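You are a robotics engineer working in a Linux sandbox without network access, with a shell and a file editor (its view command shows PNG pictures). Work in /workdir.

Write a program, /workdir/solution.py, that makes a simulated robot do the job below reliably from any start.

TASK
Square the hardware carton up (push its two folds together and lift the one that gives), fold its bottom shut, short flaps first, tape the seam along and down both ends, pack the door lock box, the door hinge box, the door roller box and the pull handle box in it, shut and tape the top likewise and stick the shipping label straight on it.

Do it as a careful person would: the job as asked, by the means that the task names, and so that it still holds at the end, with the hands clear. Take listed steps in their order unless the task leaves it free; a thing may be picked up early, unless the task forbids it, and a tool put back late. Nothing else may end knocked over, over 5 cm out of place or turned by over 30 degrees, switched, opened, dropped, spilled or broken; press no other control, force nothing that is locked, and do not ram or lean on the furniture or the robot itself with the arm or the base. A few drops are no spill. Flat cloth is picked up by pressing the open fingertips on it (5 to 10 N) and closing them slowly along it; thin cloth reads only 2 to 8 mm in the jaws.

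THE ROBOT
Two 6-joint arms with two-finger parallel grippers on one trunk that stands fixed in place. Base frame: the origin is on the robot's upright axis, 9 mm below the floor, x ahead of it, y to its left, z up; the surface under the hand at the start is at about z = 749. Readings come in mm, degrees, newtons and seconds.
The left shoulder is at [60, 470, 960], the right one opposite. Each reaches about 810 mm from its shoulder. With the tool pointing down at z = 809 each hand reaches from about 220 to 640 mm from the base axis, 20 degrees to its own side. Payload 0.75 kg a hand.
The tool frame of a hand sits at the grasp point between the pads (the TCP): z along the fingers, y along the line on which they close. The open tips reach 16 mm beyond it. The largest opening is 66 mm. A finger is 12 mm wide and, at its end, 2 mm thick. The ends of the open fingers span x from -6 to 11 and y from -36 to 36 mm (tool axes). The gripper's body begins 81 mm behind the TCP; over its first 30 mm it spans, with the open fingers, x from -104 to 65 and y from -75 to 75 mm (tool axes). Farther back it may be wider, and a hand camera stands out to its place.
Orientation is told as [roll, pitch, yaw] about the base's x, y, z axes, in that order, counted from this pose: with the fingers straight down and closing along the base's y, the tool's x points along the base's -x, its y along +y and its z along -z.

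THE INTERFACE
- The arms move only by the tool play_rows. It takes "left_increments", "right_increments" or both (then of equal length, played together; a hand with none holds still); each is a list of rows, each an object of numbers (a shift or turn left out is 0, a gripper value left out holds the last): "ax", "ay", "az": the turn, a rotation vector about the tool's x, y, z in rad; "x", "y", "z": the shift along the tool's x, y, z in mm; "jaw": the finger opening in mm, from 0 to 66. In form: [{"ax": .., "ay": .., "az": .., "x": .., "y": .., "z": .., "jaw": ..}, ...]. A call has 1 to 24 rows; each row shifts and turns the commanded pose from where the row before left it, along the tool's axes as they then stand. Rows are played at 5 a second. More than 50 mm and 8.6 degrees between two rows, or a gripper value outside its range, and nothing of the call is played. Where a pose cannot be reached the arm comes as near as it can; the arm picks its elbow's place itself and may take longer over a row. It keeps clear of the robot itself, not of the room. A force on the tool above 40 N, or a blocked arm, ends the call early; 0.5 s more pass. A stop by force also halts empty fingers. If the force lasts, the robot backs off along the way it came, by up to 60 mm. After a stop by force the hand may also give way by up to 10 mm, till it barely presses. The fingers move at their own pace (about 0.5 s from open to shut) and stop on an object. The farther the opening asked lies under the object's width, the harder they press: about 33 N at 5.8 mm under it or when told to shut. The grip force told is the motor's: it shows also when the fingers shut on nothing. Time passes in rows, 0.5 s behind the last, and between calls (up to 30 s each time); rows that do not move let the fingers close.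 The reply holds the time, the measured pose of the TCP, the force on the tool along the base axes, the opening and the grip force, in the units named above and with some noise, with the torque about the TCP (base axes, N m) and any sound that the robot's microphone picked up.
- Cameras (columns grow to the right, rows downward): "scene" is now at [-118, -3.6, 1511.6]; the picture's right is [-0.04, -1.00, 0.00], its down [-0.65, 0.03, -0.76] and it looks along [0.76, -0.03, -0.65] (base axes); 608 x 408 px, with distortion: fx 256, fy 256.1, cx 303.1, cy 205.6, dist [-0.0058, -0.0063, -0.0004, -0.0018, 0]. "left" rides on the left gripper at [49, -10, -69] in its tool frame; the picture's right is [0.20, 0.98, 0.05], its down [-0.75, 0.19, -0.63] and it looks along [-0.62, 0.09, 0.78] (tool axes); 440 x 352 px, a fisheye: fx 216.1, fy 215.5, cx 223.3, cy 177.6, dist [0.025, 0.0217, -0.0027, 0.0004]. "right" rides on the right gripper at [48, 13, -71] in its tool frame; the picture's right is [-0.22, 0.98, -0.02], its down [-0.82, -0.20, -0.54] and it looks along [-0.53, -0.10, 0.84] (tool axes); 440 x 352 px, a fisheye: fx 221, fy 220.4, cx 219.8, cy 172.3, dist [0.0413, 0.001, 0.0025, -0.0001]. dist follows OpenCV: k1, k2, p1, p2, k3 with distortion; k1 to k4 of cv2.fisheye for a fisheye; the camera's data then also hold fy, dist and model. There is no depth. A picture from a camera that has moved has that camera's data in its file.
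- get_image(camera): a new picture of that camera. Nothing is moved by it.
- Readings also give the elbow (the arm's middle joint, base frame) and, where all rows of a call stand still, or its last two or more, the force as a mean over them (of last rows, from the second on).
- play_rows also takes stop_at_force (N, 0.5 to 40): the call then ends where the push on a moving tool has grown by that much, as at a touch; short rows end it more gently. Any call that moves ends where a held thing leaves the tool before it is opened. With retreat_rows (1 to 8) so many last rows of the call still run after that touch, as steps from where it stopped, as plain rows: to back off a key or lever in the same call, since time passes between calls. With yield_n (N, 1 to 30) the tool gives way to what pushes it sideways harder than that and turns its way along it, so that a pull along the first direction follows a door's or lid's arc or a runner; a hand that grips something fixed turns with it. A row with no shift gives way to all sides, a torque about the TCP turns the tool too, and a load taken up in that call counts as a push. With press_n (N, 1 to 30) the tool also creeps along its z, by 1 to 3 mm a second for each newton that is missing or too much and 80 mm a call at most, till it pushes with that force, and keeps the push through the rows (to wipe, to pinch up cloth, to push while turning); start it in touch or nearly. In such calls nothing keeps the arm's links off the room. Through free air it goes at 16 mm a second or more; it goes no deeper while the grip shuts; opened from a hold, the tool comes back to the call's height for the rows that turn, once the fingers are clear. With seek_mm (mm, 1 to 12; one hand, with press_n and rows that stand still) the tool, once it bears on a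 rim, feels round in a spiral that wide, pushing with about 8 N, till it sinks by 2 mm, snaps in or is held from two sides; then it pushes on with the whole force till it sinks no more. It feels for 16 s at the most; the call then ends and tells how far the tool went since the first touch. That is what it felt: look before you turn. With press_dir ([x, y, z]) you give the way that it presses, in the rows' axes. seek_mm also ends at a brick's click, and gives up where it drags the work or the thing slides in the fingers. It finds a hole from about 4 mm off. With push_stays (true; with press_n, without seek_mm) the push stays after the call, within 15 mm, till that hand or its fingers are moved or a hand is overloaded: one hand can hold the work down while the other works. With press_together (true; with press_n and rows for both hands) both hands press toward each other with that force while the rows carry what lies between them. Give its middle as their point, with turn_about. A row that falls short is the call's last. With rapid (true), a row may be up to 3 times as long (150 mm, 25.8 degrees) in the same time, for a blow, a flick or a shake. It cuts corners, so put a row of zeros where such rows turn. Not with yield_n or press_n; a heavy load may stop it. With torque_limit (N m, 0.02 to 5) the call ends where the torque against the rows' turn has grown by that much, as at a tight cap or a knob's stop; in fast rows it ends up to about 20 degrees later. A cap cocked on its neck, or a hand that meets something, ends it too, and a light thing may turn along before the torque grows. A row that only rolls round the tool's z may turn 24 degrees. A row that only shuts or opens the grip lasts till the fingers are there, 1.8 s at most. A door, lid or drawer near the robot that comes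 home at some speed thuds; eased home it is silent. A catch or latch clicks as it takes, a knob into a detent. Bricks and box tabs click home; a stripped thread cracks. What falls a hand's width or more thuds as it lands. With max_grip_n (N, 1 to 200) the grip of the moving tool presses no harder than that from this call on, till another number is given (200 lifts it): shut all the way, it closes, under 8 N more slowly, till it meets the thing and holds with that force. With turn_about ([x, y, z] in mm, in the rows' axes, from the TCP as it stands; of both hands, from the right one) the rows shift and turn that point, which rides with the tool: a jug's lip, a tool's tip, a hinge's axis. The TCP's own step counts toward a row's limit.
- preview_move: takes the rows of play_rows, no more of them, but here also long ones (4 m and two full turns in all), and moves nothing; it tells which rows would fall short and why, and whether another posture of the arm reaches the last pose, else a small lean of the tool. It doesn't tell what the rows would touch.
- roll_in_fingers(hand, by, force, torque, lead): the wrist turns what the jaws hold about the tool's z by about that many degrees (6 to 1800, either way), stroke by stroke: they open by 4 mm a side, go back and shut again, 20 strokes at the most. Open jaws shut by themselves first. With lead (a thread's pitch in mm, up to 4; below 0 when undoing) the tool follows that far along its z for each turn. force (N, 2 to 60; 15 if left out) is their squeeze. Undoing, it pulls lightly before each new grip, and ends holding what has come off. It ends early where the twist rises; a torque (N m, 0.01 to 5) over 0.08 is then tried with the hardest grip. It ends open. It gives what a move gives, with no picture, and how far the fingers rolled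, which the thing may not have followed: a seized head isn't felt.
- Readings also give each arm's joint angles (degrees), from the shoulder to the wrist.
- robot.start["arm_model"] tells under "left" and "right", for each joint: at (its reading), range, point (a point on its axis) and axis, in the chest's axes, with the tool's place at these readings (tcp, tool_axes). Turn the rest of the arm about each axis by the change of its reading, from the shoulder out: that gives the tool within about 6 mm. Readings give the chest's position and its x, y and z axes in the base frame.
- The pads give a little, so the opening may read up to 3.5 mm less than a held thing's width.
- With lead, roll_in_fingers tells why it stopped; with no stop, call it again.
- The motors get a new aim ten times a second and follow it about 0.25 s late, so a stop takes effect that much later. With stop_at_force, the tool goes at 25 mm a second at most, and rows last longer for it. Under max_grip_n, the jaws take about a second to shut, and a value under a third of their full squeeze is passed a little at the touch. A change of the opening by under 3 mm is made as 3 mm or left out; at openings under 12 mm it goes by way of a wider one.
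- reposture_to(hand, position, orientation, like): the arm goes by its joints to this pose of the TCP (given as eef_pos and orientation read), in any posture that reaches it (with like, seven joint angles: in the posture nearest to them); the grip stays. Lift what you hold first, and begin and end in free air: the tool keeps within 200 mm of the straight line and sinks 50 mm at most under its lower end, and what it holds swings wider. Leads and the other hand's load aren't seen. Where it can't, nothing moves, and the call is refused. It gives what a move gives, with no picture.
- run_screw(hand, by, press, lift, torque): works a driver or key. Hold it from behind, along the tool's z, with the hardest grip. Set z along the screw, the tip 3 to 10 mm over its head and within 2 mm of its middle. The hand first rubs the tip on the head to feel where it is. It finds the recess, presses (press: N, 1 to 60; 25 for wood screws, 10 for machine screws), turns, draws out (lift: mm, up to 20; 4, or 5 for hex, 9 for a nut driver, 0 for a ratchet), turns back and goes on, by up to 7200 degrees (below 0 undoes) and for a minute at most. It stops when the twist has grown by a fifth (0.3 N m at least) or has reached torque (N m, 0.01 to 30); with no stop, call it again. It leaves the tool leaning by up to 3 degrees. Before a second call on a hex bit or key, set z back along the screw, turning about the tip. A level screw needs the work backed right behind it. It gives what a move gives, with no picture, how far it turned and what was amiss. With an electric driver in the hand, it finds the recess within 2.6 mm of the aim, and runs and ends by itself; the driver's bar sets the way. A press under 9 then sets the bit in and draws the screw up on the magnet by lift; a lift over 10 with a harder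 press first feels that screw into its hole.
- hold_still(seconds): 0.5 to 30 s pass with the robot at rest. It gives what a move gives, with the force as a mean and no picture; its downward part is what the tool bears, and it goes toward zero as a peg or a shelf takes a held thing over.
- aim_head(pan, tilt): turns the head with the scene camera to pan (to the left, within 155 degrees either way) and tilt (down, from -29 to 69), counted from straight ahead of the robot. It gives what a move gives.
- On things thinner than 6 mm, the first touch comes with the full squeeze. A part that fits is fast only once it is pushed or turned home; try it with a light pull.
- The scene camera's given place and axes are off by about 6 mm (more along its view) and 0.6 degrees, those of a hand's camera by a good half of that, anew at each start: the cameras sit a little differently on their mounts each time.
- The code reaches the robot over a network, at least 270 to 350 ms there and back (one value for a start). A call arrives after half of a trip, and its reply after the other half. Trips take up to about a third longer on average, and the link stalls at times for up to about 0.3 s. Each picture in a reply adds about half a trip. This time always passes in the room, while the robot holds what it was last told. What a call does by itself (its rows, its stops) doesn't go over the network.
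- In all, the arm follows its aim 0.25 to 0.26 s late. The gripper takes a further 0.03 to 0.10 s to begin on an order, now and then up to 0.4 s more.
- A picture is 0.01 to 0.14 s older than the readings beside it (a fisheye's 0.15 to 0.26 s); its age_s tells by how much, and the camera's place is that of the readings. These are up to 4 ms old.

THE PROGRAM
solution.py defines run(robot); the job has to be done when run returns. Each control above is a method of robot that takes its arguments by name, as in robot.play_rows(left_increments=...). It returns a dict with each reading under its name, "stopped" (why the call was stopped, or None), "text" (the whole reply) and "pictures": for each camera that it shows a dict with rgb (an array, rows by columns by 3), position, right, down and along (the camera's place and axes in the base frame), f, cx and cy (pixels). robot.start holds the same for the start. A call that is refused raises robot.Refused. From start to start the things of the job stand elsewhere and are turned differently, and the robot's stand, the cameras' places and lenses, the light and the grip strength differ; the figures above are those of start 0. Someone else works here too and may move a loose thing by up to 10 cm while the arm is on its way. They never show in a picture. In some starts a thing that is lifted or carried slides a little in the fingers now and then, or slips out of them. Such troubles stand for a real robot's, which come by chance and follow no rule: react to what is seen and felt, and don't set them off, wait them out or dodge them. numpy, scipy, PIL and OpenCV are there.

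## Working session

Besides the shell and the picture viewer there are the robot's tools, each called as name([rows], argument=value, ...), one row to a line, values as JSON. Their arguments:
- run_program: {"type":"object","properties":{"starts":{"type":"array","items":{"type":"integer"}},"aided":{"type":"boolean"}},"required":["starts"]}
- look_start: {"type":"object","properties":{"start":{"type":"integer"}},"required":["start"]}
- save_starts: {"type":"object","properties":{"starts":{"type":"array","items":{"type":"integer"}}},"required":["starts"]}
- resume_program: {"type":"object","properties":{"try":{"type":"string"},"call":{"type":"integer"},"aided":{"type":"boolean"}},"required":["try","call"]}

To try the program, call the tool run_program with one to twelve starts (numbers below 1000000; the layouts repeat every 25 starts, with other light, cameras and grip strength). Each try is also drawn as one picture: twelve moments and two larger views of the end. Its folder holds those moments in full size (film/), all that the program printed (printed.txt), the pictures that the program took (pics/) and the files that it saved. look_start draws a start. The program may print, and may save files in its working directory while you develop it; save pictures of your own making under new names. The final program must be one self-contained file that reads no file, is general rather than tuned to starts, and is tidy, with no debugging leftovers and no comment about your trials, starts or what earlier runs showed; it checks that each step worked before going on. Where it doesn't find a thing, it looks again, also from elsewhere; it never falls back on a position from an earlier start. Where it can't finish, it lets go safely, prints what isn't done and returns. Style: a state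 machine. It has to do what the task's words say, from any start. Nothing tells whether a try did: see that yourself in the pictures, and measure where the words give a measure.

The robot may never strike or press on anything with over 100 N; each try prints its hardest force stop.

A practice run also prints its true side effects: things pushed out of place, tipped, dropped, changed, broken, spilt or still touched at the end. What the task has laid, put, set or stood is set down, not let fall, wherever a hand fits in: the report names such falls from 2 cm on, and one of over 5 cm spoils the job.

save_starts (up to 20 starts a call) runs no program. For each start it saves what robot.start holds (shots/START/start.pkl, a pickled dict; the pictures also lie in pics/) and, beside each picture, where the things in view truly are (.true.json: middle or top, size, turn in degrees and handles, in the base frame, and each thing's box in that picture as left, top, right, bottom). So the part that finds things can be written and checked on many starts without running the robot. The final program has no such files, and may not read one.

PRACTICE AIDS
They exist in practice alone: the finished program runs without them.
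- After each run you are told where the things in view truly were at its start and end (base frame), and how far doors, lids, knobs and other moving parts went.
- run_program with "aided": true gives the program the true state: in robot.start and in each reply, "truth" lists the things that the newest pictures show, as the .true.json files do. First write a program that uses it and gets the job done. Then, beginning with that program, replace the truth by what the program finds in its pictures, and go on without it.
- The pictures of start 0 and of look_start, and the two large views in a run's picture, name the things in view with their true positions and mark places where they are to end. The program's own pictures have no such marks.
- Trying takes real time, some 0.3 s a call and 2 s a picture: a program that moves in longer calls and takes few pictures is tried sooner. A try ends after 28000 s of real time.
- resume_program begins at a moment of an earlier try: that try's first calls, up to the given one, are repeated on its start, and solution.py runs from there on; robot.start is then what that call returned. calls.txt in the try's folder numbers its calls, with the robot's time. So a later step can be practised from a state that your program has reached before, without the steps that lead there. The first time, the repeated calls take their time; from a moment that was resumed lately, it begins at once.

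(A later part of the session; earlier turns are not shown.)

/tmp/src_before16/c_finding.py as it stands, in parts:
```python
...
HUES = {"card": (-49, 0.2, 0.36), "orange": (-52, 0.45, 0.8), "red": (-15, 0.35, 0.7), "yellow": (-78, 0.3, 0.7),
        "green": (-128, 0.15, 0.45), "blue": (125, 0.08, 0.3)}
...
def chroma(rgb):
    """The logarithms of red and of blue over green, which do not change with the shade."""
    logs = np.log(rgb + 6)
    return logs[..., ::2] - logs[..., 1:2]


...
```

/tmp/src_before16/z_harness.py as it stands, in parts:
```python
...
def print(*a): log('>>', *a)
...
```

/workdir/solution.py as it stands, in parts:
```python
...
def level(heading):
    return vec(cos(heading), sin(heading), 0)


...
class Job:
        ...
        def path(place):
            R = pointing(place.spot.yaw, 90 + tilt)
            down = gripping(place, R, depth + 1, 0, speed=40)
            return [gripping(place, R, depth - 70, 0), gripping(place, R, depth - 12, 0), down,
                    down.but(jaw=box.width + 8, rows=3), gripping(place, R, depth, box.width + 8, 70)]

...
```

View /workdir/v/a.png

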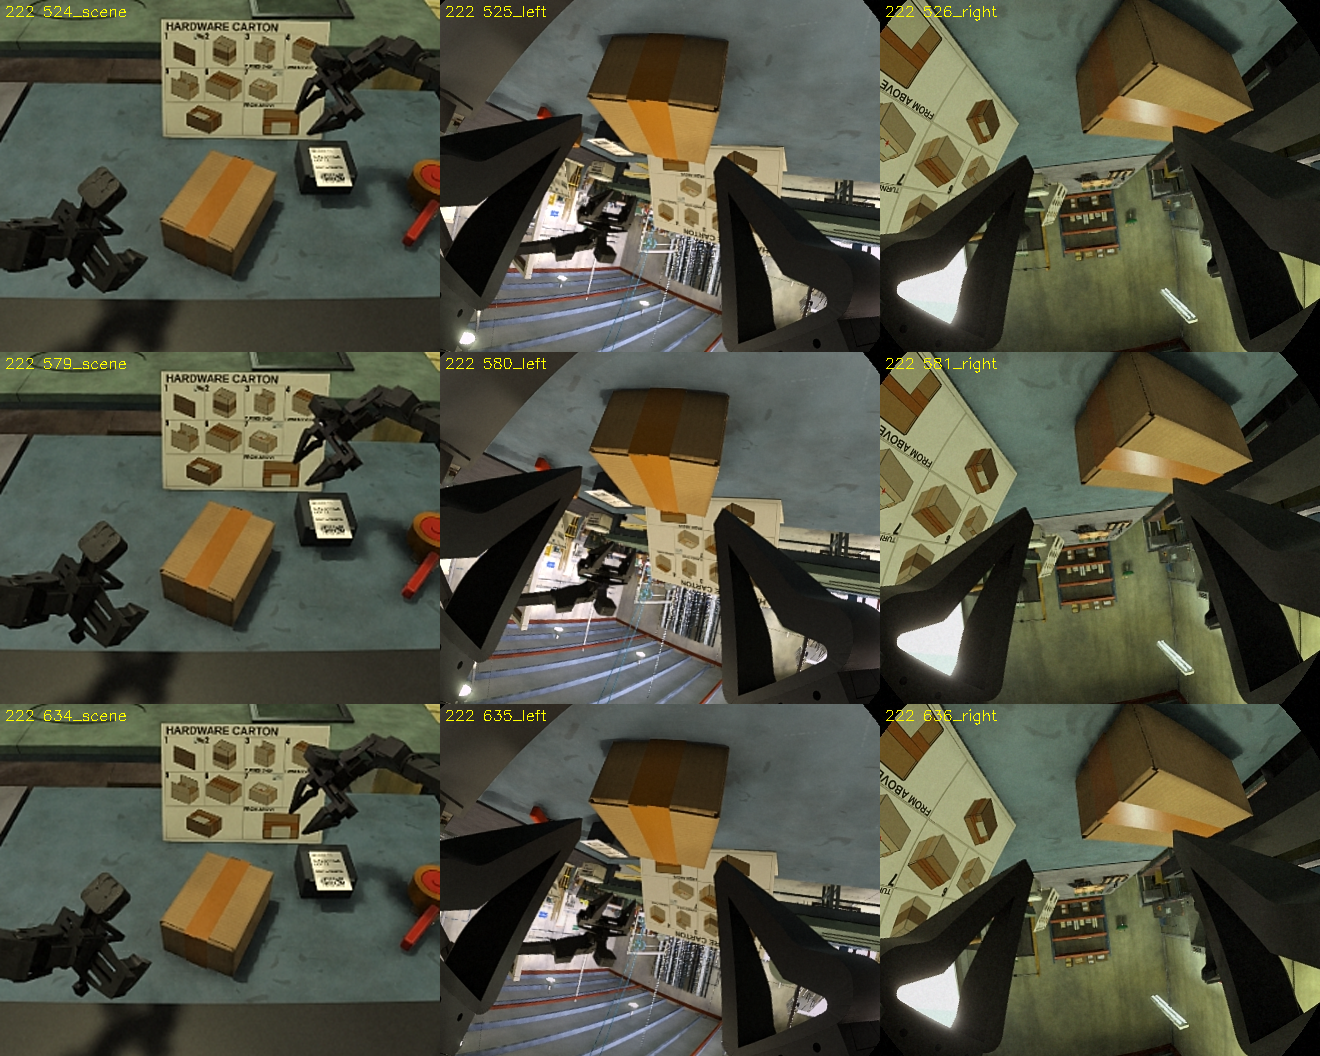

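```bash
cd /workdir && sed -n '/^def chroma/,/^class Sighting/p' src/c_finding.py; grep -n "^HUES" -A3 src/c_finding.py; grep -ho "{tape [0-9,]*}" runs/12[3-6]*/log.txt | sort | uniq -c | sort -rn | head -30; cat dev/off.py | head -40; python3 - <<'E'
import cv2,numpy as np,sys
sys.path.insert(0,'.')
import solution as S
for n in (526,581,636):
    im=cv2.imread(f'runs/132_start222/pics/{n}_right.png')[...,::-1].astype(np.float32)
    im=cv2.blur(im,(3,3))
    for (x,y) in [(203,90),(208,85),(217,80),(225,75),(232,68),(245,55),(255,45)]:
        c=S.chroma(im[y,x]); print((x,y),im[y,x].round(),round(float(c@S.level(S.HUES['orange'][0])[:2]),2),c.round(2),end=' | ')
    print()
E
```

```text
def chroma(rgb):
    """The logarithms of red and of blue over green, which do not change with the shade."""
    logs = np.log(rgb + 6)
    return logs[..., ::2] - logs[..., 1:2]


class Palette:
    """How colours look to one camera. They are told from the bench's, the bluest of the large areas in front of the robot."""

    def __init__(self, views, height):
        rgb = colours_at(prism(lattice(range(330, 680, 12), range(-480, 480, 12)), height, height), views)
        rgb = rgb[rgb[:, 1] > 55]
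        self.bench = np.median(rgb[np.argsort(chroma(rgb) @ (1, -1))[:len(rgb) // 2]], axis=0)
        self.hues = dict(HUES)

    def learn(self, colour, rgb):
        if len(rgb) > 50:
            tint = np.median(chroma(rgb) - chroma(self.bench), axis=0)
            self.hues[colour] = heading_of(tint), 0.38 * norm(tint), 0.62 * norm(tint)

    def likeness(self, rgb, colour):
        """How much, from 0 to 1, pixels are of a colour."""
        if colour.startswith("not "):
            return 1 - self.likeness(rgb, colour[4:])
        tint, shade = chroma(rgb) - chroma(self.bench), (rgb[..., 0] + 6) / (self.bench[0] + 6)
        if colour == "bench":
            return ramp(np.linalg.norm(tint, axis=-1), 0.16, 0.08) * ramp(shade, 0.4, 0.55)
        if colour == "white":
            return ramp(shade, 1.15, 1.45) * ramp(np.linalg.norm(tint, axis=-1), 0.55, 0.35)
        if colour == "dark":
            return np.maximum(ramp(shade, 0.9, 0.5), ramp(shade, 1.4, 1.1) * ramp(tint @ (1, -1), 0.03, 0.15))
        direction, begins, full = self.hues[colour]
        return ramp(tint @ level(direction)[:2] - 0.7 * abs(tint @ level(direction + 90)[:2]), begins, full)


def colours_at(points, views):
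    return np.vstack([rgb[known] for rgb, known in (view.sample(points) for view in views)])


def lattice(xs, ys):
    return np.array(list(itertools.product(xs, ys)), float)


def circle(x, y, radius, count=16):
    return np.array([vec(x, y) + radius * level(360 * i / count)[:2] for i in range(count)])


def prism(outline, low, high):
    return np.array([(x, y, z) for z in (low, high) for x, y in outline])


def cuboid(length, width, low, high):
    return prism(lattice((-length / 2, length / 2), (-width / 2, width / 2)), low, high)


def best_match(maps, marks, near, leeway):
    """The cell and the yaw at which each set of marks lies best on its map, and how well. `near` is the likeliest spot."""
    rows, columns = maps[0].shape
    rim = int(max(abs(points).max() for points in marks) * 1.5 / 4) + 1
    maps = [np.pad(values.astype(np.float32), rim) for values in maps]
    distance = np.zeros((rows, columns)) if near.p is None else np.linalg.norm((GRID - near.p)[..., :2], axis=-1)
    likely = (distance < 150) * (1 - 0.25 * ramp(distance, 10, 60))
    best = -1, None, None
    for yaw in near.yaw + np.arange(-leeway, leeway, 5):
        score = likely * (1 if near.p is None else 1 - 0.25 * ramp(abs(yaw - near.yaw), 5, 30))
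        for values, points in zip(maps, marks):
            cells = np.round(points @ about_z(yaw)[:2, :2].T / 4).astype(int) + rim
            score = score * sum(values[i:i + rows, j:j + columns] for i, j in cells) / len(cells)
        if score.max() > best[0]:
            best = score.max(), np.unravel_index(score.argmax(), score.shape), yaw
    return best[1], float(best[2]), best[0] ** (1 / len(maps))


class Sighting:
6:HUES = {"card": (-49, 0.2, 0.36), "orange": (-52, 0.45, 0.8), "red": (-15, 0.35, 0.7), "yellow": (-78, 0.3, 0.7),
7-        "green": (-128, 0.15, 0.45), "blue": (125, 0.08, 0.3)}
8-GRID = np.stack(np.meshgrid(np.arange(150, 1000, 4.0), np.arange(-780, 640, 4.0), 0, indexing="ij"), -1)[:, :, 0]
9-
     47 {tape 100,100,100}
"""offline helpers"""
import glob,pickle,os,sys,time
for f in sorted(glob.glob('/workdir/src/[a-y]_*.py')): exec(compile(open(f).read(),f,'exec'))
np.set_printoptions(precision=1,suppress=True,linewidth=200)
_h=open('/workdir/src/z_harness.py').read(); exec(_h[_h.index('def unplain'):_h.index('class Enough')])
def I(v): return ','.join(str(int(round(x))) for x in np.ravel(v))
def shots(d):
    o=[]
    for v,m in pickle.load(open(f'/workdir/runs/{d}/shots.pkl','rb')):
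        x=object.__new__(View); x.__dict__.update(unplain(v)); x.meta=m; o.append(x)
    A=state(d)[0].body.arms
    for x in o: x.stance={h:(A[h],*x.meta['hands'][h]) for h in HANDS}
    return o
def state(d,n=-1):
    s,t=pickle.loads(pickle.load(open(f'/workdir/runs/{d}/states.pkl','rb'))[n]); j=object.__new__(Job); j.__dict__.update(unplain(s))
    if getattr(j.scene,'bench_outline',None) is not None: j.scene.bench_edges=ConvexHull(j.scene.bench_outline[:,0]).equations
    return j,t
def runs(*pats): return [os.path.basename(d) for p in pats for d in sorted(glob.glob(f'/workdir/runs/{p}*'))]
def sheet(ims,cols,out='a',sc=1):
    H=max(i.shape[0] for i in ims);W=max(i.shape[1] for i in ims); M=np.zeros((-(-len(ims)//cols)*H,cols*W,3),np.uint8)
    for k,i in enumerate(ims): M[k//cols*H:,k%cols*W:][:i.shape[0],:i.shape[1]]=i if i.ndim==3 else i[...,None]
    cv2.imwrite(f'/workdir/v/{out}.png',cv2.resize(M,None,fx=sc,fy=sc,interpolation=cv2.INTER_AREA if sc<1 else cv2.INTER_CUBIC)[:,:,::-1])

def use_truth():
    g=globals(); g['DEV']={}; exec(_h[_h.index('def true_carton'):_h.index('def clog')],g); exec(open('/workdir/dev/truth.py').read(),g)
def fake(j,verbose=True):
    """dry run: no physics; the scene is as expected"""
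    b=j.body; b.readings={'time_s':0}; b.sounds=Counter(); j.scene.__dict__={**Scene().__dict__,**j.scene.__dict__}
    Body.call=lambda s,c,**k:{'stopped':None}; Body.joints=lambda s,h:s.arms[h].q; Body.look=lambda s,*c:[]
    class Any(float):
        __lt__=__gt__=lambda s,o:(o in(17,28))
        __sub__=lambda s,o:0
    Body.gap=lambda s,h:Any(1)
    for k in ('flat','tube','carton','gun','label'): setattr(Scene,'find_'+k,lambda s,*a,k=k,**kw:getattr(s,k))
    Scene.find_box=lambda s,n,*a,**k:s.boxes[n]; Scene.find_hold=lambda s,v,t,h:h
    j.worst={}; j.flips=[]
    def play(s,tracks,**o):
        out=''
        for h,t in tracks.items():
            a=s.arms[h]; Q=np.array([a.q]+[x[0] for x in t]); m=np.minimum(Q-JOINT_LOW,JOINT_HIGH-Q).min(0); d=abs(np.diff(Q,axis=0)).max()
(203, 90) [64. 50. 25.] 0.6 [ 0.22 -0.59] | (208, 85) [62. 50. 24.] 0.62 [ 0.2  -0.63] | (217, 80) [74. 50. 21.] 0.79 [ 0.36 -0.72] | (225, 75) [73. 47. 18.] 0.88 [ 0.4 -0.8] | (232, 68) [77. 51. 21.] 0.83 [ 0.38 -0.76] | (245, 55) [72. 57. 27.] 0.65 [ 0.21 -0.66] | (255, 45) [72. 58. 28.] 0.62 [ 0.2  -0.63] | 
(203, 90) [66. 52. 27.] 0.59 [ 0.21 -0.58] | (208, 85) [64. 52. 25.] 0.6 [ 0.19 -0.62] | (217, 80) [74. 49. 24.] 0.71 [ 0.37 -0.61] | (225, 75) [75. 51. 22.] 0.78 [ 0.36 -0.7 ] | (232, 68) [72. 56. 27.] 0.63 [ 0.24 -0.62] | (245, 55) [78. 63. 32.] 0.58 [ 0.2  -0.58] | (255, 45) [77. 63. 32.] 0.58 [ 0.19 -0.58] | 
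(203, 90) [59. 47. 23.] 0.6 [ 0.2  -0.61] | (208, 85) [60. 48. 24.] 0.58 [ 0.21 -0.58] | (217, 80) [71. 47. 21.] 0.75 [ 0.37 -0.67] | (225, 75) [74. 48. 19.] 0.85 [ 0.39 -0.77] | (232, 68) [72. 49. 20.] 0.8 [ 0.35 -0.74] | (245, 55) [68. 53. 25.] 0.64 [ 0.22 -0.63] | (255, 45) [71. 56. 27.] 0.62 [ 0.21 -0.63] | 
```

```bash
cd /workdir && ls runs/132_start213/pics | grep png | tail -34 | tr '\n' ' '; echo; sed -n '225,322p' runs/132_start213/calls.txt | awk '{printf "%s:%s:%s ", $1,$2,substr($4,1,1)}'
```

```text
202_scene.png 203_left.png 204_right.png 209_scene.png 210_right.png 217_scene.png 218_left.png 226_scene.png 227_right.png 229_scene.png 230_right.png 240_scene.png 241_right.png 243_scene.png 244_right.png 251_scene.png 252_right.png 273_scene.png 274_right.png 279_scene.png 280_left.png 281_right.png 283_scene.png 284_right.png 292_scene.png 293_left.png 299_scene.png 300_right.png 302_scene.png 303_right.png 310_scene.png 311_right.png 328_scene.png 329_right.png 
225:461.0:p 226:465.5:p 227:465.8:g 228:466.3:g 229:469.0:p 230:471.5:p 231:476.5:p 232:479.5:p 233:484.3:p 234:489.5:p 235:492.1:p 236:494.7:p 237:497.1:p 238:499.9:p 239:502.8:p 240:508.5:p 241:511.8:p 242:517.6:p 243:518.6:p 244:520.4:p 245:525.1:p 246:527.9:p 247:528.3:g 248:528.7:g 249:532.0:p 250:533.4:r 251:535.5:p 252:538.1:p 253:538.5:g 254:538.9:g 255:539.4:g 256:543.1:p 257:543.4:g 258:543.9:g 259:547.6:p 260:550.0:p 261:552.9:p 262:557.4:p 263:560.0:p 264:561.4:r 265:564.1:p 266:564.4:g 267:564.9:g 268:568.8:p 269:571.3:p 270:573.9:p 271:577.4:p 272:581.2:p 273:581.6:g 274:582.0:g 275:586.1:p 276:586.5:g 277:586.9:g 278:588.5:p 279:594.4:p 280:598.4:p 281:599.9:p 282:601.3:p 283:606.4:p 284:606.7:g 285:607.2:g 286:610.0:p 287:612.2:p 288:616.7:p 289:619.5:p 290:624.2:p 291:629.5:p 292:632.1:p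 293:634.8:p 294:637.2:p 295:642.9:p 296:646.3:p 297:651.9:p 298:653.7:p 299:658.4:p 300:661.2:p 301:661.5:g 302:662.0:g 303:663.8:p 304:665.0:p 305:666.9:p 306:668.5:p 307:669.5:r 308:671.0:p 309:672.4:p 310:674.2:p 311:676.1:p 312:677.1:r 313:678.2:r 314:679.6:p 315:681.0:p 316:683.1:p 317:684.7:p 318:685.7:r 319:686.8:r 320:687.8:r 321:690.6:p 322:694.9:p 
```

View /workdir/runs/132_start213/film.png

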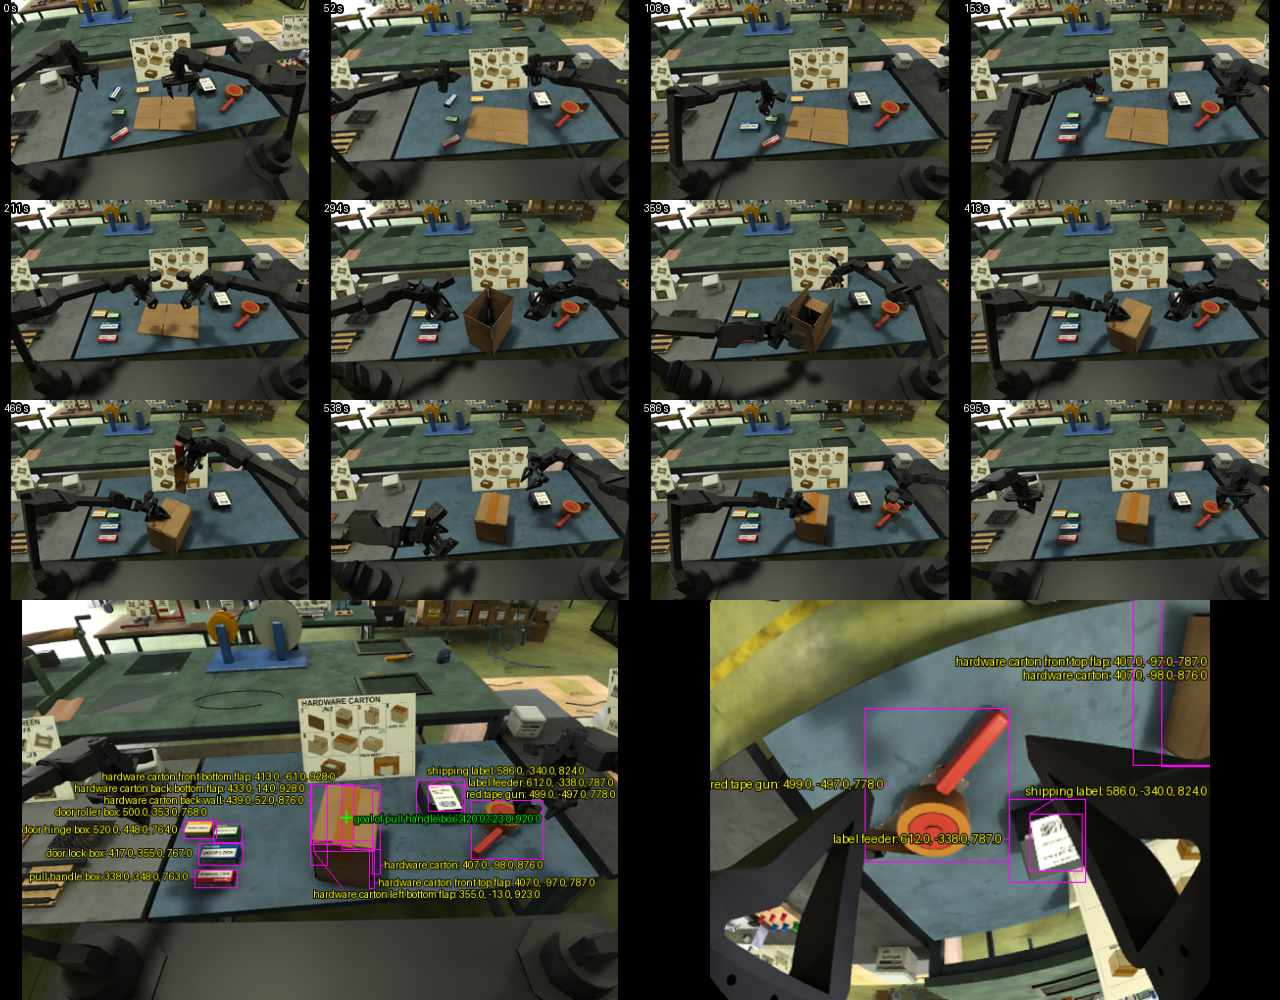

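```bash
cd /workdir && ./pv 132_start213 229,240,243,251,252,273,279,280,281,310,311,328 4 340
```

```text
(no output)
```

View /workdir/v/a.png

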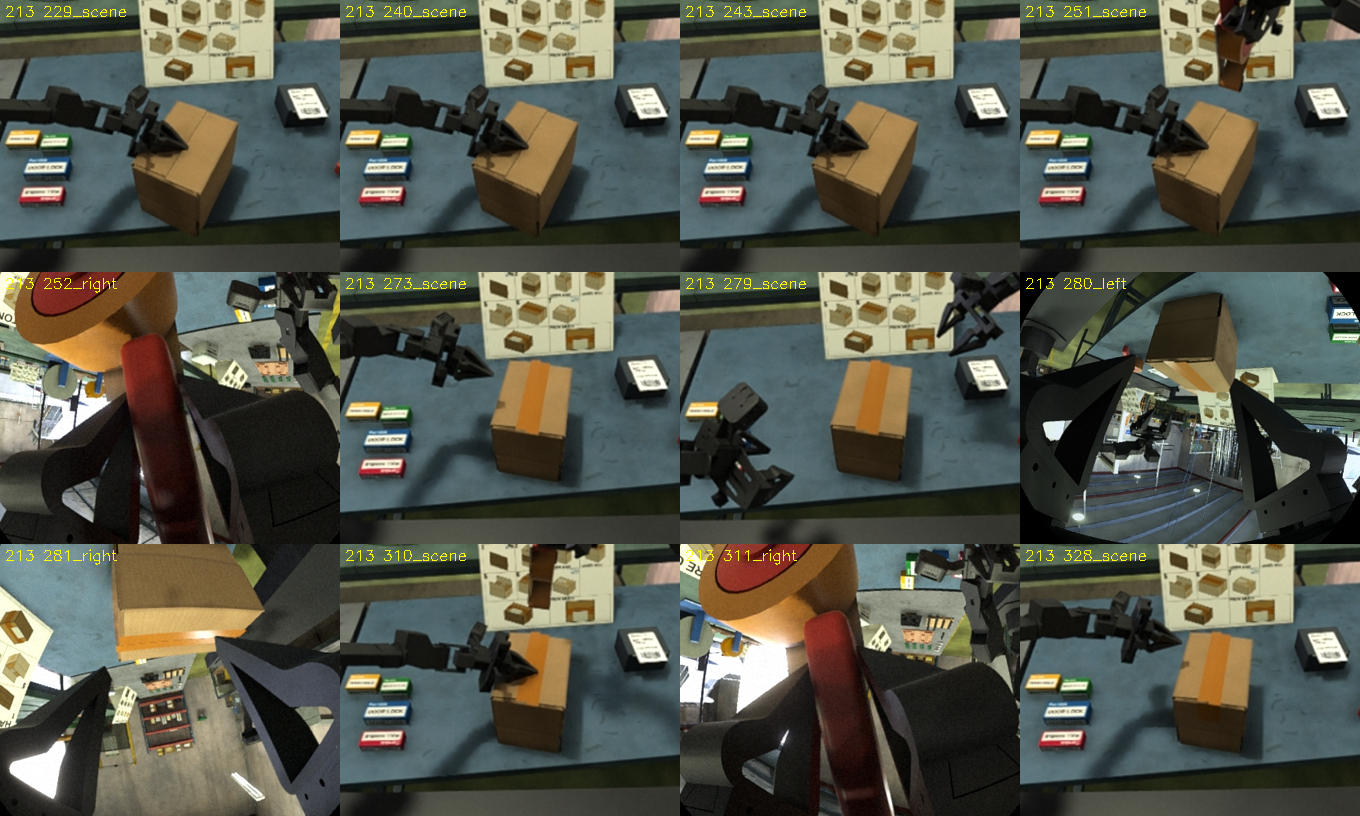

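```bash
cd /workdir && ./mk until=take_label
```

```text
(no output)
```

run_program(starts=[213,215,220,222], aided=true)

```text
start 213: the program ran to its end; ended at 972 s after 425 calls; force stops 0; side effects: none; picture: runs/133_start213/film.png
truly, at the start (base frame, mm): hardware carton middle [456.0, 25.0, 751.0], turned -99.0 degrees; door lock box middle [640.0, 269.0, 767.0], turned -22.0 degrees; hardware carton inside top [412.0, 33.0, 828.0], turned -99.0 degrees; door hinge box middle [646.0, 86.0, 764.0], turned -88.0 degrees; door roller box middle [470.0, 232.0, 768.0], turned -98.0 degrees; pull handle box middle [317.0, 213.0, 763.0], turned 124.0 degrees; shipping label middle [586.0, -340.0, 824.0], turned -86.0 degrees; hardware carton back bottom flap middle [345.0, -108.0, 760.0], turned to 0.0 degrees (shut 90.0, open 0.0); hardware carton back wall middle [432.0, -122.0, 760.0], turned to 178.0 degrees (shut 90.0, open 0.0); hardware carton front bottom flap middle [369.0, 40.0, 751.0], turned to 0.0 degrees (shut 90.0, open 0.0); hardware carton back top flap middle [520.0, -137.0, 760.0], turned to 0.0 degrees (shut 90.0, open 0.0); hardware carton left bottom flap middle [378.0, 69.0, 758.0], turned to 0.0 degrees (shut 90.0, open 0.0); hardware carton left wall middle [461.0, 55.0, 758.0], turned to 2.0 degrees (shut 90.0, open 0.0); hardware carton front top flap middle [544.0, 11.0, 751.0], turned to 0.0 degrees (shut 90.0, open 0.0); hardware carton left top flap middle [545.0, 41.0, 758.0], turned to 0.0 degrees (shut 90.0, open 0.0); label feeder middle [612.0, -338.0, 787.0], turned -86.0 degrees
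truly, at the end (base frame, mm): hardware carton middle [332.0, -73.0, 802.0], turned 149.0 degrees; shipping label middle [586.0, -340.0, 824.0], turned -86.0 degrees; hardware carton left top flap middle [427.0, -41.0, 848.0], turned to 90.0 degrees (shut 90.0, open 0.0); hardware carton right top flap middle [310.0, 31.0, 848.0], turned to 90.0 degrees (shut 90.0, open 0.0); hardware carton left wall middle [461.0, -59.0, 802.0], turned to 87.5 degrees (shut 90.0, open 0.0); hardware carton right wall middle [277.0, 49.0, 802.0], turned to 87.5 degrees (shut 90.0, open 0.0); hardware carton front top flap middle [352.0, -40.0, 852.0], turned to 90.3 degrees (shut 90.0, open 0.0); hardware carton back top flap middle [386.0, 30.0, 852.0], turned to 90.3 degrees (shut 90.0, open 0.0); label feeder middle [612.0, -338.0, 787.0], turned -86.0 degrees; hardware carton back wall middle [405.0, 62.0, 802.0], turned to 92.5 degrees (shut 90.0, open 0.0); red tape gun middle [498.0, -494.0, 778.0], turned -52.0 degrees; leaflet middle [858.0, -76.0, 882.0], turned -86.0 degrees
truly, parts that move: hardware carton back bottom flap turns from 90 (shut) to 0 (open) degrees: 0 at the start, -1.5 to 90.3 on the way, 90.2 at the end; hardware carton back wall turns from 90 (shut) to 0 (open) degrees: 178 at the start, 45 to 178 on the way, 92.5 at the end; hardware carton front bottom flap turns from 90 (shut) to 0 (open) degrees: 0 at the start, -0.9 to 90.3 on the way, 90.2 at the end; hardware carton back top flap turns from 90 (shut) to 0 (open) degrees: 0 at the start, -48.7 to 90.3 on the way, 90.3 at the end; hardware carton left bottom flap turns from 90 (shut) to 0 (open) degrees: 0 at the start, 0 to 103.1 on the way, 89.7 at the end; hardware carton left wall turns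 from 90 (shut) to 0 (open) degrees: 2 at the start, 2 to 135 on the way, 87.5 at the end; hardware carton front top flap turns from 90 (shut) to 0 (open) degrees: 0 at the start, -52.6 to 90.3 on the way, 90.3 at the end; hardware carton left top flap turns from 90 (shut) to 0 (open) degrees: 0 at the start, 0 to 144.9 on the way, 90 at the end

start 215: the program ran to its end; ended at 1119 s after 465 calls; force stops 0; side effects: none; picture: runs/133_start215/film.png
truly, at the start (base frame, mm): hardware carton middle [409.0, -17.0, 742.0], turned -93.0 degrees; door lock box middle [533.0, 213.0, 758.0], turned -46.0 degrees; hardware carton inside top [365.0, -15.0, 818.0], turned -93.0 degrees; door hinge box middle [650.0, -86.0, 755.0], turned -104.0 degrees; door roller box middle [548.0, 345.0, 759.0], turned -171.0 degrees; pull handle box middle [418.0, 340.0, 754.0], turned 86.0 degrees; shipping label middle [640.0, -219.0, 815.0], turned -99.0 degrees; hardware carton left wall middle [411.0, 13.0, 748.0], turned to 2.0 degrees (shut 90.0, open 0.0); hardware carton left bottom flap middle [326.0, 17.0, 748.0], turned to 0.0 degrees (shut 90.0, open 0.0); hardware carton left top flap middle [495.0, 9.0, 748.0], turned to 0.0 degrees (shut 90.0, open 0.0); hardware carton front bottom flap middle [321.0, -13.0, 742.0], turned to 0.0 degrees (shut 90.0, open 0.0); hardware carton front top flap middle [498.0, -21.0, 742.0], turned to 0.0 degrees (shut 90.0, open 0.0); red tape gun middle [554.0, -476.0, 769.0], turned 82.0 degrees
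truly, at the end (base frame, mm): hardware carton middle [349.0, -90.0, 792.0], turned 154.0 degrees; shipping label middle [640.0, -219.0, 815.0], turned -99.0 degrees; hardware carton left top flap middle [444.0, -51.0, 839.0], turned to 89.9 degrees (shut 90.0, open 0.0); hardware carton right top flap middle [321.0, 10.0, 839.0], turned to 89.9 degrees (shut 90.0, open 0.0); hardware carton left wall middle [479.0, -67.0, 792.0], turned to 89.8 degrees (shut 90.0, open 0.0); hardware carton right wall middle [287.0, 27.0, 792.0], turned to 89.8 degrees (shut 90.0, open 0.0); hardware carton front top flap middle [366.0, -55.0, 843.0], turned to 90.2 degrees (shut 90.0, open 0.0); label feeder middle [666.0, -223.0, 777.0], turned -99.0 degrees; hardware carton back top flap middle [400.0, 14.0, 843.0], turned to 90.2 degrees (shut 90.0, open 0.0); hardware carton back wall middle [416.0, 49.0, 792.0], turned to 90.2 degrees (shut 90.0, open 0.0); red tape gun middle [553.0, -463.0, 769.0], turned 79.0 degrees; leaflet middle [852.0, -51.0, 873.0], turned -91.0 degrees
truly, parts that move: hardware carton left wall turns from 90 (shut) to 0 (open) degrees: 2 at the start, 2 to 135 on the way, 89.8 at the end; hardware carton left bottom flap turns from 90 (shut) to 0 (open) degrees: 0 at the start, 0 to 102.4 on the way, 89.7 at the end; hardware carton left top flap turns from 90 (shut) to 0 (open) degrees: 0 at the start, 0 to 145.8 on the way, 89.9 at the end; hardware carton front bottom flap turns from 90 (shut) to 0 (open) degrees: 0 at the start, 0 to 90.3 on the way, 90.2 at the end; hardware carton front top flap turns from 90 (shut) to 0 (open) degrees: 0 at the start, -50.7 to 90.3 on the way, 90.2 at the end; hardware carton right wall turns from 90 (shut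) to 0 (open) degrees: 2 at the start, 2 to 135 on the way, 89.8 at the end; hardware carton right bottom flap turns from 90 (shut) to 0 (open) degrees: -0 at the start, -0 to 144.1 on the way, 89.9 at the end; hardware carton back wall turns from 90 (shut) to 0 (open) degrees: 178 at the start, 45 to 178 on the way, 90.2 at the end

start 220: the program ran to its end; ended at 992 s after 409 calls; force stops 0; side effects: none; picture: runs/133_start220/film.png
truly, at the start (base frame, mm): door lock box middle [602.0, 462.0, 762.0], turned -69.0 degrees; hardware carton inside top [348.0, 164.0, 822.0], turned -100.0 degrees; door hinge box middle [407.0, 326.0, 759.0], turned 4.0 degrees; door roller box middle [572.0, 109.0, 763.0], turned 106.0 degrees; pull handle box middle [494.0, 431.0, 758.0], turned -106.0 degrees; shipping label middle [479.0, -174.0, 818.0], turned -79.0 degrees; hardware carton back bottom flap middle [278.0, 24.0, 754.0], turned to 0.0 degrees (shut 90.0, open 0.0); hardware carton back wall middle [366.0, 9.0, 754.0], turned to 178.0 degrees (shut 90.0, open 0.0); hardware carton back top flap middle [454.0, -6.0, 754.0], turned to 0.0 degrees (shut 90.0, open 0.0); hardware carton front bottom flap middle [304.0, 172.0, 745.0], turned to 0.0 degrees (shut 90.0, open 0.0); hardware carton left bottom flap middle [313.0, 201.0, 751.0], turned to 0.0 degrees (shut 90.0, open 0.0); hardware carton left wall middle [397.0, 186.0, 751.0], turned to 2.0 degrees (shut 90.0, open 0.0); hardware carton front top flap middle [479.0, 141.0, 745.0], turned to 0.0 degrees (shut 90.0, open 0.0); hardware carton left top flap middle [480.0, 172.0, 751.0], turned to 0.0 degrees (shut 90.0, open 0.0); label feeder middle [504.0, -169.0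, 781.0], turned -79.0 degrees; red tape gun middle [421.0, -369.0, 772.0], turned 50.0 degrees
truly, at the end (base frame, mm): hardware carton middle [347.0, -76.0, 795.0], turned 157.0 degrees; shipping label middle [479.0, -174.0, 818.0], turned -79.0 degrees; label feeder middle [504.0, -169.0, 781.0], turned -79.0 degrees; hardware carton left top flap middle [438.0, -33.0, 842.0], turned to 90.0 degrees (shut 90.0, open 0.0); hardware carton right top flap middle [313.0, 24.0, 842.0], turned to 90.0 degrees (shut 90.0, open 0.0); hardware carton left wall middle [474.0, -47.0, 795.0], turned to 88.1 degrees (shut 90.0, open 0.0); hardware carton right wall middle [278.0, 38.0, 795.0], turned to 88.1 degrees (shut 90.0, open 0.0); hardware carton front top flap middle [363.0, -41.0, 846.0], turned to 90.3 degrees (shut 90.0, open 0.0); hardware carton back top flap middle [389.0, 32.0, 846.0], turned to 90.3 degrees (shut 90.0, open 0.0); red tape gun middle [430.0, -362.0, 772.0], turned 47.0 degrees; hardware carton back wall middle [404.0, 67.0, 795.0], turned to 91.9 degrees (shut 90.0, open 0.0); leaflet middle [767.0, 49.0, 876.0], turned -86.0 degrees
truly, parts that move: hardware carton back bottom flap turns from 90 (shut) to 0 (open) degrees: 0 at the start, -0.2 to 90.3 on the way, 90.2 at the end; hardware carton back wall turns from 90 (shut) to 0 (open) degrees: 178 at the start, 45 to 178 on the way, 91.9 at the end; hardware carton back top flap turns from 90 (shut) to 0 (open) degrees: 0 at the start, -51.4 to 90.3 on the way, 90.3 at the end; hardware carton front bottom flap turns from 90 (shut) to 0 (open) degrees: 0 at the start, -0.1 to 90.3 on the way, 90.2 at the end; hardware carton left bottom flap turns from 90 (shut) to 0 (open) degrees: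 0 at the start, 0 to 105.4 on the way, 89.7 at the end; hardware carton left wall turns from 90 (shut) to 0 (open) degrees: 2 at the start, 2 to 135 on the way, 88.1 at the end; hardware carton front top flap turns from 90 (shut) to 0 (open) degrees: 0 at the start, -53.5 to 90.3 on the way, 90.3 at the end; hardware carton left top flap turns from 90 (shut) to 0 (open) degrees: 0 at the start, 0 to 143.3 on the way, 90 at the end

start 222: the program ran to its end; ended at 1312 s after 549 calls; force stops 0; side effects: none; picture: runs/133_start222/film.png
truly, at the start (base frame, mm): hardware carton middle [412.0, 68.0, 746.0], turned -112.0 degrees; door lock box middle [597.0, 30.0, 763.0], turned -99.0 degrees; hardware carton inside top [371.0, 85.0, 823.0], turned -112.0 degrees; door hinge box middle [463.0, 272.0, 760.0], turned -91.0 degrees; door roller box middle [360.0, 269.0, 765.0], turned -92.0 degrees; pull handle box middle [287.0, 254.0, 759.0], turned -95.0 degrees; shipping label middle [492.0, -264.0, 820.0], turned -90.0 degrees; hardware carton back wall middle [355.0, -70.0, 755.0], turned to 178.0 degrees (shut 90.0, open 0.0); hardware carton back bottom flap middle [273.0, -36.0, 755.0], turned to 0.0 degrees (shut 90.0, open 0.0); hardware carton back top flap middle [437.0, -104.0, 755.0], turned to 0.0 degrees (shut 90.0, open 0.0); hardware carton front bottom flap middle [330.0, 102.0, 746.0], turned to 0.0 degrees (shut 90.0, open 0.0); hardware carton left wall middle [423.0, 96.0, 753.0], turned to 2.0 degrees (shut 90.0, open 0.0); hardware carton front top flap middle [494.0, 35.0, 746.0], turned to 0.0 degrees (shut 90.0, open 0.0); label feeder middle [518.0, -264.0, 782.0], turned -90.0 degrees; hardware carton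 left bottom flap middle [345.0, 129.0, 753.0], turned to 0.0 degrees (shut 90.0, open 0.0); hardware carton left top flap middle [502.0, 64.0, 753.0], turned to 0.0 degrees (shut 90.0, open 0.0)
truly, at the end (base frame, mm): hardware carton middle [363.0, -82.0, 797.0], turned 154.0 degrees; hardware carton inside top [397.0, -13.0, 752.0], turned 154.0 degrees; shipping label middle [492.0, -264.0, 820.0], turned -90.0 degrees; red tape gun middle [442.0, -500.0, 773.0], turned -45.0 degrees; label feeder middle [518.0, -264.0, 782.0], turned -90.0 degrees; hardware carton front top flap middle [380.0, -48.0, 847.0], turned to 90.1 degrees (shut 90.0, open 0.0); hardware carton back wall middle [426.0, 59.0, 797.0], turned to 92.2 degrees (shut 90.0, open 0.0); hardware carton left top flap middle [456.0, -43.0, 844.0], turned to 89.9 degrees (shut 90.0, open 0.0); hardware carton back top flap middle [409.0, 24.0, 847.0], turned to 90.2 degrees (shut 90.0, open 0.0); hardware carton right top flap middle [333.0, 19.0, 844.0], turned to 89.9 degrees (shut 90.0, open 0.0)
truly, parts that move: hardware carton back wall turns from 90 (shut) to 0 (open) degrees: 178 at the start, 45 to 178 on the way, 92.2 at the end; hardware carton back bottom flap turns from 90 (shut) to 0 (open) degrees: 0 at the start, -0.7 to 90.3 on the way, 90.2 at the end; hardware carton back top flap turns from 90 (shut) to 0 (open) degrees: 0 at the start, -48.6 to 90.3 on the way, 90.2 at the end; hardware carton front bottom flap turns from 90 (shut) to 0 (open) degrees: 0 at the start, 0 to 90.3 on the way, 90.2 at the end; hardware carton left wall turns from 90 (shut) to 0 (open) degrees: 2 at the start, 2 to 135 on the way, 87.8 at the end; hardware carton front top flap turns from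 90 (shut) to 0 (open) degrees: 0 at the start, -51.9 to 90.3 on the way, 90.1 at the end; hardware carton left bottom flap turns from 90 (shut) to 0 (open) degrees: 0 at the start, 0 to 105.1 on the way, 89.7 at the end; hardware carton left top flap turns from 90 (shut) to 0 (open) degrees: 0 at the start, 0 to 146.6 on the way, 89.9 at the end
```

```bash
cd /workdir && for s in 213 215 220 222; do echo $s; grep -n -o "{tape [0-9,]*}\|>> .*" runs/133_start$s/log.txt | cut -c1-110| tr '\n' ' '; echo; done; sed -n '/def fold_long_flaps/,/def take_gun/p' src/g_job.py; sed -n '/def begin_long_flap/,/def fold_long/p' src/g_job.py
```

```text
213
135:>>  G149,13,131 a49 R120,-2,10 136:>>  G147,29,132 a48 R92,6,66 137:>>  G147,30,131 a48 R56,-4,65 139:>>  G147,30,131 a48 R-94,0,65 142:>>  G148,56,123 a50 R-121,-6,16 143:>>  G146,40,133 a48 R-151,13,143 154:{tape 100,100,100} 256:>>  G141,10,140 a45 R122,-1,8 257:>>  G139,31,140 a45 R90,5,66 258:>>  G139,30,140 a45 R55,-5,65 260:>>  G140,30,139 a45 R-95,-1,65 263:>>  G137,54,136 a45 R-121,0,20 264:>>  G139,39,141 a45 R-148,9,142 275:{tape 100,100,100} 
215
120:>>  G143,2,140 a45 R123,-2,9 121:>>  G142,30,140 a45 R89,0,67 122:>>  G143,29,138 a45 R53,-10,65 124:>>  C 370,-19,866 y-24 w87  G146,24,137 a46 R-96,-6,65 127:>>  G148,62,126 a48 R-124,-17,10 128:>>  G129,40,154 a39 R-153,26,143 140:{tape 100,100,100} 242:>>  G131,8,152 a39 R122,-4,9 243:>>  G127,31,154 a38 R93,4,67 244:>>  G130,28,153 a39 R56,-8,65 246:>>  G134,25,149 a41 R-90,-11,64 247:>>  G135,32,147 a41 R-113,-12,66 249:>>  G140,62,135 a44 R-124,-25,9 250:>>  G133,38,152 a39 R-148,1,140 262:{tape 62,43,100} 263:>> No one strip covers the seam and both ends; taping again. 289:>>  G141,1,139 a45 R123,1,8 290:>>  G141,31,139 a45 R91,2,66 291:>>  G143,30,137 a46 R55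,-7,65 293:>>  G145,28,135 a46 R-95,-5,65 296:>>  G150,66,119 a51 R-123,-21,11 297:>>  G137,35,148 a42 R-145,18,137 309:{tape 100,100,100} 
220
119:>>  G149,14,132 a49 R119,0,11 120:>>  G149,27,131 a48 R98,5,67 121:>>  G148,29,132 a48 R60,-4,65 123:>>  G148,29,132 a48 R-91,2,65 126:>>  G151,55,129 a49 R-121,1,14 127:>>  G151,40,135 a48 R-148,13,141 139:{tape 100,100,100} 243:>>  G131,12,148 a40 R121,3,9 244:>>  G131,29,149 a40 R98,8,67 245:>>  G132,30,148 a40 R59,-3,65 247:>>  G132,28,149 a40 R-89,2,65 250:>>  G130,53,145 a40 R-121,-1,15 251:>>  G127,40,152 a38 R-146,18,144 263:{tape 100,100,100} 
222
134:>>  G150,12,131 a48 R120,5,8 135:>>   bt=-1  G149,30,131 a48 R96,12,67 136:>>  G150,31,129 a49 R58,0,65 138:>>  G150,31,128 a49 R-93,6,65 141:>>  G149,59,123 a50 R-122,3,13 142:>>  G146,41,134 a47 R-146,23,143 153:{tape 100,100,100} 190:>> Setback in pack: the door lock box is not between the fingers 270:>>  G149,8,134 a48 R121,3,7 271:>>  G147,30,134 a47 R96,9,66 272:>>  G148,30,134 a47 R58,-1,65 274:>>  G148,30,133 a47 R-93,1,65 277:>>  G147,61,125 a49 R-123,-2,14 278:>>  G145,39,139 a45 R-144,17,142 288:{tape 100,100,57} 289:>> No one strip covers the seam and both ends; taping again. 314:>>  G146,9,134 a47 R122,1,8 315:>>  G147,31,133 a47 R94,5,65 316:>>  G146,32,133 a47 R54,-4,65 318:>>  G146,31,134 a47 R-94,1,65 321:>>  G144,56,128 a47 R-121,-1,17 322:>>  G141,42,139 a44 R-148,16,147 332:{tape 100,100,29} 333:>> No one strip covers the seam and both ends; taping again. 358:>>  G151,8,134 a48 R122,5,6 359:>>  G152,31,132 a48 R93,6,65 360:>>  G153,31,130 a49 R55,-4,66 361:>>  G153,32,130 a49 R54,-4,65 362:>>  G153,32,130 a49 R-97,-1,65 365:>>  G153,61,121 a50 R-123,-7,12 366:>>  G148,40,138 a46 R-146,17,144 376:{tape 100,100,14} 377:>> No one strip covers the seam and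 both ends; taping again. 382:>> Not done: shut and tape the top; stick on the label 
    def fold_long_flaps(self):
        """The right hand holds its flap down till the left one lies across both."""
        body = self.body
        first, rest = self.begin_long_flap(RIGHT)
        holds_short_flap = body.tip(LEFT)[2] < first.p[2] + 80
        off_short_flap = body.aim(LEFT).shifted(120 * UP - 70 * first.x, speed=120) if holds_short_flap else None
        body.move({LEFT: [off_short_flap], RIGHT: [rest[0] if off_short_flap is None else None, *rest]}, 40)
        body.move({RIGHT: [over_long_flap(first, RIGHT, 75), over_long_flap(first, RIGHT, 55),
                           over_long_flap(first, RIGHT, 48, up=12), on_top(first, RIGHT, 25, -30, up=60),
                           on_top(first, RIGHT, 25, -27, 5), on_top(first, RIGHT, 25, -27, 12, rows=3)]}, 60)
        carton, rest = self.begin_long_flap(LEFT)
        body.move({LEFT: rest}, 40)
        body.arms[LEFT].relax()
        body.move({LEFT: [over_long_flap(carton, LEFT, 90, 14)],
                   RIGHT: [*rocking_off(body.aim(RIGHT), 55), on_top(first, RIGHT, 45, -80, up=70, speed=150)]}, 40)
        self.locate_carton([RIGHT])
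        if body.tip(LEFT)[2] - carton.p[2] > SHUT_END + 12:
            raise Setback("the flaps are not shut")
        self.scene.flaps = [90] * 4
        return "take_gun"

    def gun_path(self, gun):
        grip = Spot(gun.world(GUN_GRIP), gun.yaw)
        paths = (raising_gun(Spot(grip.turned(turn).world(-GUN_GRIP), gun.yaw + turn), steepness, draw)
                 for draw in (0, 50, 100) for turn in (0, 5, -5, 10, -10) for steepness in (50, SWIVEL))
        return first_good(paths, lambda aims: self.margin({RIGHT: [*aims, aims[-1].shifted(40 * UP)]}, self.scene.fixtures()), 2)

    def take_gun(self):
    def begin_long_flap(self, hand):
        """Folds a long flap half way. Returns the carton, and the path that shuts the flap."""
        carton = self.locate_carton([hand])
        number = 2 + SIDES[hand]
        angle = self.scene.flaps[number]
        if angle < -10:
            path = {hand: raising_long_flap(carton, hand)}
            self.travel(path)
            self.body.move(path, 50)
        begin, rest = shutting_long_flap(carton, hand, angle)
        self.travel({hand: begin + rest})
        self.scene.flaps[number] = 90
        self.body.move({hand: begin}, 40)
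        return carton, rest

    def fold_long_flaps(self):
```

```bash
cd /workdir && sed -n '114,130p;236,252p' runs/133_start215/log.txt | cut -c1-230; echo; for d in runs/12[4-6]_* runs/133*; do echo -n "$d: "; grep -o "R-12[0-9],[-0-9]*,[-0-9]*" $d/log.txt | tr '\n' ' '; echo; done
```

```text
 #197 |r 571,-443,898 e-1,1,-4 g21.8
 #198 |r 571,-443,937 e-1,1,-5 g21.8  G144,34,134 a46 z795
 == tape @198 t=423
 #199 |r 464,-216,1161 f10,8,3 g21.8  G139,33,137 a45 R92,-144,122
 #200 |r 474,-50,1153 f-10,-9,-10 g21.8  G140,32,137 a45 R142,14,102  (sr88)  {hold 140,33,138 a45}
 #203 |r 509,-64,1059 e2,0,3 g21.8  G140,33,137 a45 R141,0,5
 #204 |l 353,-17,918 e7,3,-1 f-3,0,13 |r 488,-55,1064 e-5,4,-1 f-4,-10,-8 g24.1  <<heard: rip>>  G143,2,140 a45 R123,-2,9
 #205 |l 353,-17,918 e7,3,-1 f-2,2,15 |r 436,-35,1122 f11,10,3 g21.8  <<heard: rip>>  G142,30,140 a45 R89,0,67
 #206 |r 393,-21,1119 e3,-4,3 f8,6,9 g21.8  <<heard: rip, rip>>  G143,29,138 a45 R53,-10,65
 #207 |l 387,35,917 f-4,4,18   bt=-2  G145,27,137 a46 R54,-10,65
 #208 |l 387,35,917 f-5,5,19 |r 251,44,1118 e3,-1,2 g21.8  <<heard: rip, rip, rip, rip>>  C 370,-19,866 y-24 w87  G146,24,137 a46 R-96,-6,65
 #209 |r 160,82,1084 e-4,0,0 f3,-13,-6 g21.8  G146,30,137 a46 R-115,-7,67
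 #210 |r 141,97,1047 g21.8  G144,31,139 a45 R-128,0,39
 #211 |r 151,93,1024 e9,-4,1 g24.4  <<heard: rip>>  G148,62,126 a48 R-124,-17,10
 #212 |r 303,28,1188 f-8,-12,-13 g22.1  <<heard: snap>>  G129,40,154 a39 R-153,26,143
 #213 |l 397,48,980  G129,40,154 a39 R-154,26,143
 == put_gun_back @213 t=472
 #373 |r 573,-432,898 e-1,-1,-3 g21.8
 #374 |r 573,-432,936 e0,-1,-6 g21.8  G130,34,149 a39 z782
 == tape @374 t=879
 #375 |r 472,-238,1091 e1,1,-3 f11,6,1 g21.8  G128,35,148 a39 R96,-130,131
 #376 |r 484,-62,1081 f-8,-7,-7 g21.8  G129,30,149 a39 R148,29,106  (sr146)  {hold 129,33,148 a41}
 #379 |r 515,-78,982 g21.8  G128,31,150 a39 R144,-1,3
 #380 |l 360,-20,843 e6,4,-1 f-4,7,18 |r 497,-68,990 e-5,3,0 g23.8  <<heard: rip>>  G131,8,152 a39 R122,-4,9
 #381 |l 361,-20,843 e7,4,-2 f-5,6,18 |r 447,-46,1048 e3,0,2 f10,10,1 g21.8  <<heard: rip>>  G127,31,154 a38 R93,4,67
 #382 |r 402,-30,1045 e1,-5,4 f7,6,8 g21.8  <<heard: rip, rip>>  G130,28,153 a39 R56,-8,65
 #383 |l 402,30,843 f-2,6,18  G128,29,154 a38 R54,-6,65
 #384 |l 402,30,843 f-3,6,20 |r 267,39,1042 e5,-3,1 g22.1  <<heard: rip, rip>>  G134,25,149 a41 R-90,-11,64
 #385 |r 176,82,1009 f2,-12,-4 g21.8  <<heard: snap, rip>>  G135,32,147 a41 R-113,-12,66
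 #386 |r 155,98,973 f3,-13,-3 g21.8  G135,31,148 a41 R-126,-7,40
 #387 |r 164,93,948 e7,-6,1 g24.6  <<heard: rip>>  G140,62,135 a44 R-124,-25,9
 #388 |r 315,23,1112 f-7,-10,-10 g22.1  <<heard: snap>>  G133,38,152 a39 R-148,1,140
 #389 |l 410,44,903 e2,2,-2  G133,37,152 a39 R-148,1,139
 == put_gun_back @389 t=930

runs/124_start21: R-121,2,37 R-120,-6,11 R-121,1,42 R-121,-1,16 
runs/124_start22: R-123,0,39 R-121,-8,11 R-126,9,42 R-122,-2,12 
runs/124_start57: R-124,7,42 R-120,1,18 R-124,-1,43 R-121,-2,19 
runs/124_start59: R-121,6,43 R-121,5,44 R-121,2,18 
runs/124_start63: R-123,8,42 R-122,-3,11 R-121,-2,41 R-122,-11,11 
runs/124_start65: R-127,-1,41 R-121,-5,14 R-122,1,36 R-123,-12,10 
runs/125_start75: R-122,1,37 R-120,-2,15 R-121,1,44 R-120,3,20 
runs/125_start78: R-121,6,43 R-121,-5,17 R-121,8,42 R-120,6,19 
runs/125_start83: R-122,8,42 R-121,1,13 R-121,9,43 R-121,5,18 
runs/125_start85: R-123,6,42 R-121,-7,12 R-123,1,43 R-122,-9,13 
runs/125_start87: R-121,0,39 R-121,-5,14 R-122,4,43 R-121,2,19 
runs/125_start92: R-124,3,43 R-123,1,42 R-121,-4,18 
runs/125_start93: R-122,4,41 R-120,0,17 R-122,4,43 R-120,1,18 
runs/125_start95: R-121,1,42 R-122,-15,10 R-121,2,43 R-123,-16,8 
runs/126_start101: R-122,4,42 R-121,-1,15 R-122,1,42 R-120,-1,15 
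runs/126_start102: 
runs/126_start104: R-123,5,42 R-123,5,41 R-121,3,16 
runs/126_start105: R-121,8,42 R-121,-6,13 R-120,1,46 R-121,-9,15 
runs/126_start106: 
runs/126_start111: 
runs/126_start116: R-121,2,38 R-122,-3,13 R-121,0,41 R-122,-8,13 
runs/126_start119: R-120,6,43 R-121,-5,17 R-121,3,44 R-121,0,20 
runs/126_start121: R-122,4,39 R-121,0,15 R-122,5,43 R-121,0,18 
runs/126_start122: R-125,4,40 R-122,-3,14 R-122,5,44 R-121,2,17 
runs/126_start123: R-126,7,41 R-122,6,17 R-122,6,43 R-121,0,14 
runs/126_start124: R-122,1,41 R-123,-11,10 R-122,3,42 R-122,-11,9 
runs/133_start213: R-124,5,42 R-121,-6,16 R-123,2,44 R-121,0,20 
runs/133_start215: R-128,0,39 R-124,-17,10 R-126,-7,40 R-124,-25,9 R-122,-4,43 R-123,-21,11 
runs/133_start220: R-120,4,37 R-121,1,14 R-121,3,43 R-121,-1,15 
runs/133_start222: R-122,10,40 R-122,3,13 R-122,6,43 R-123,-2,14 R-123,1,42 R-121,-1,17 R-124,3,41 R-123,-7,12 
```

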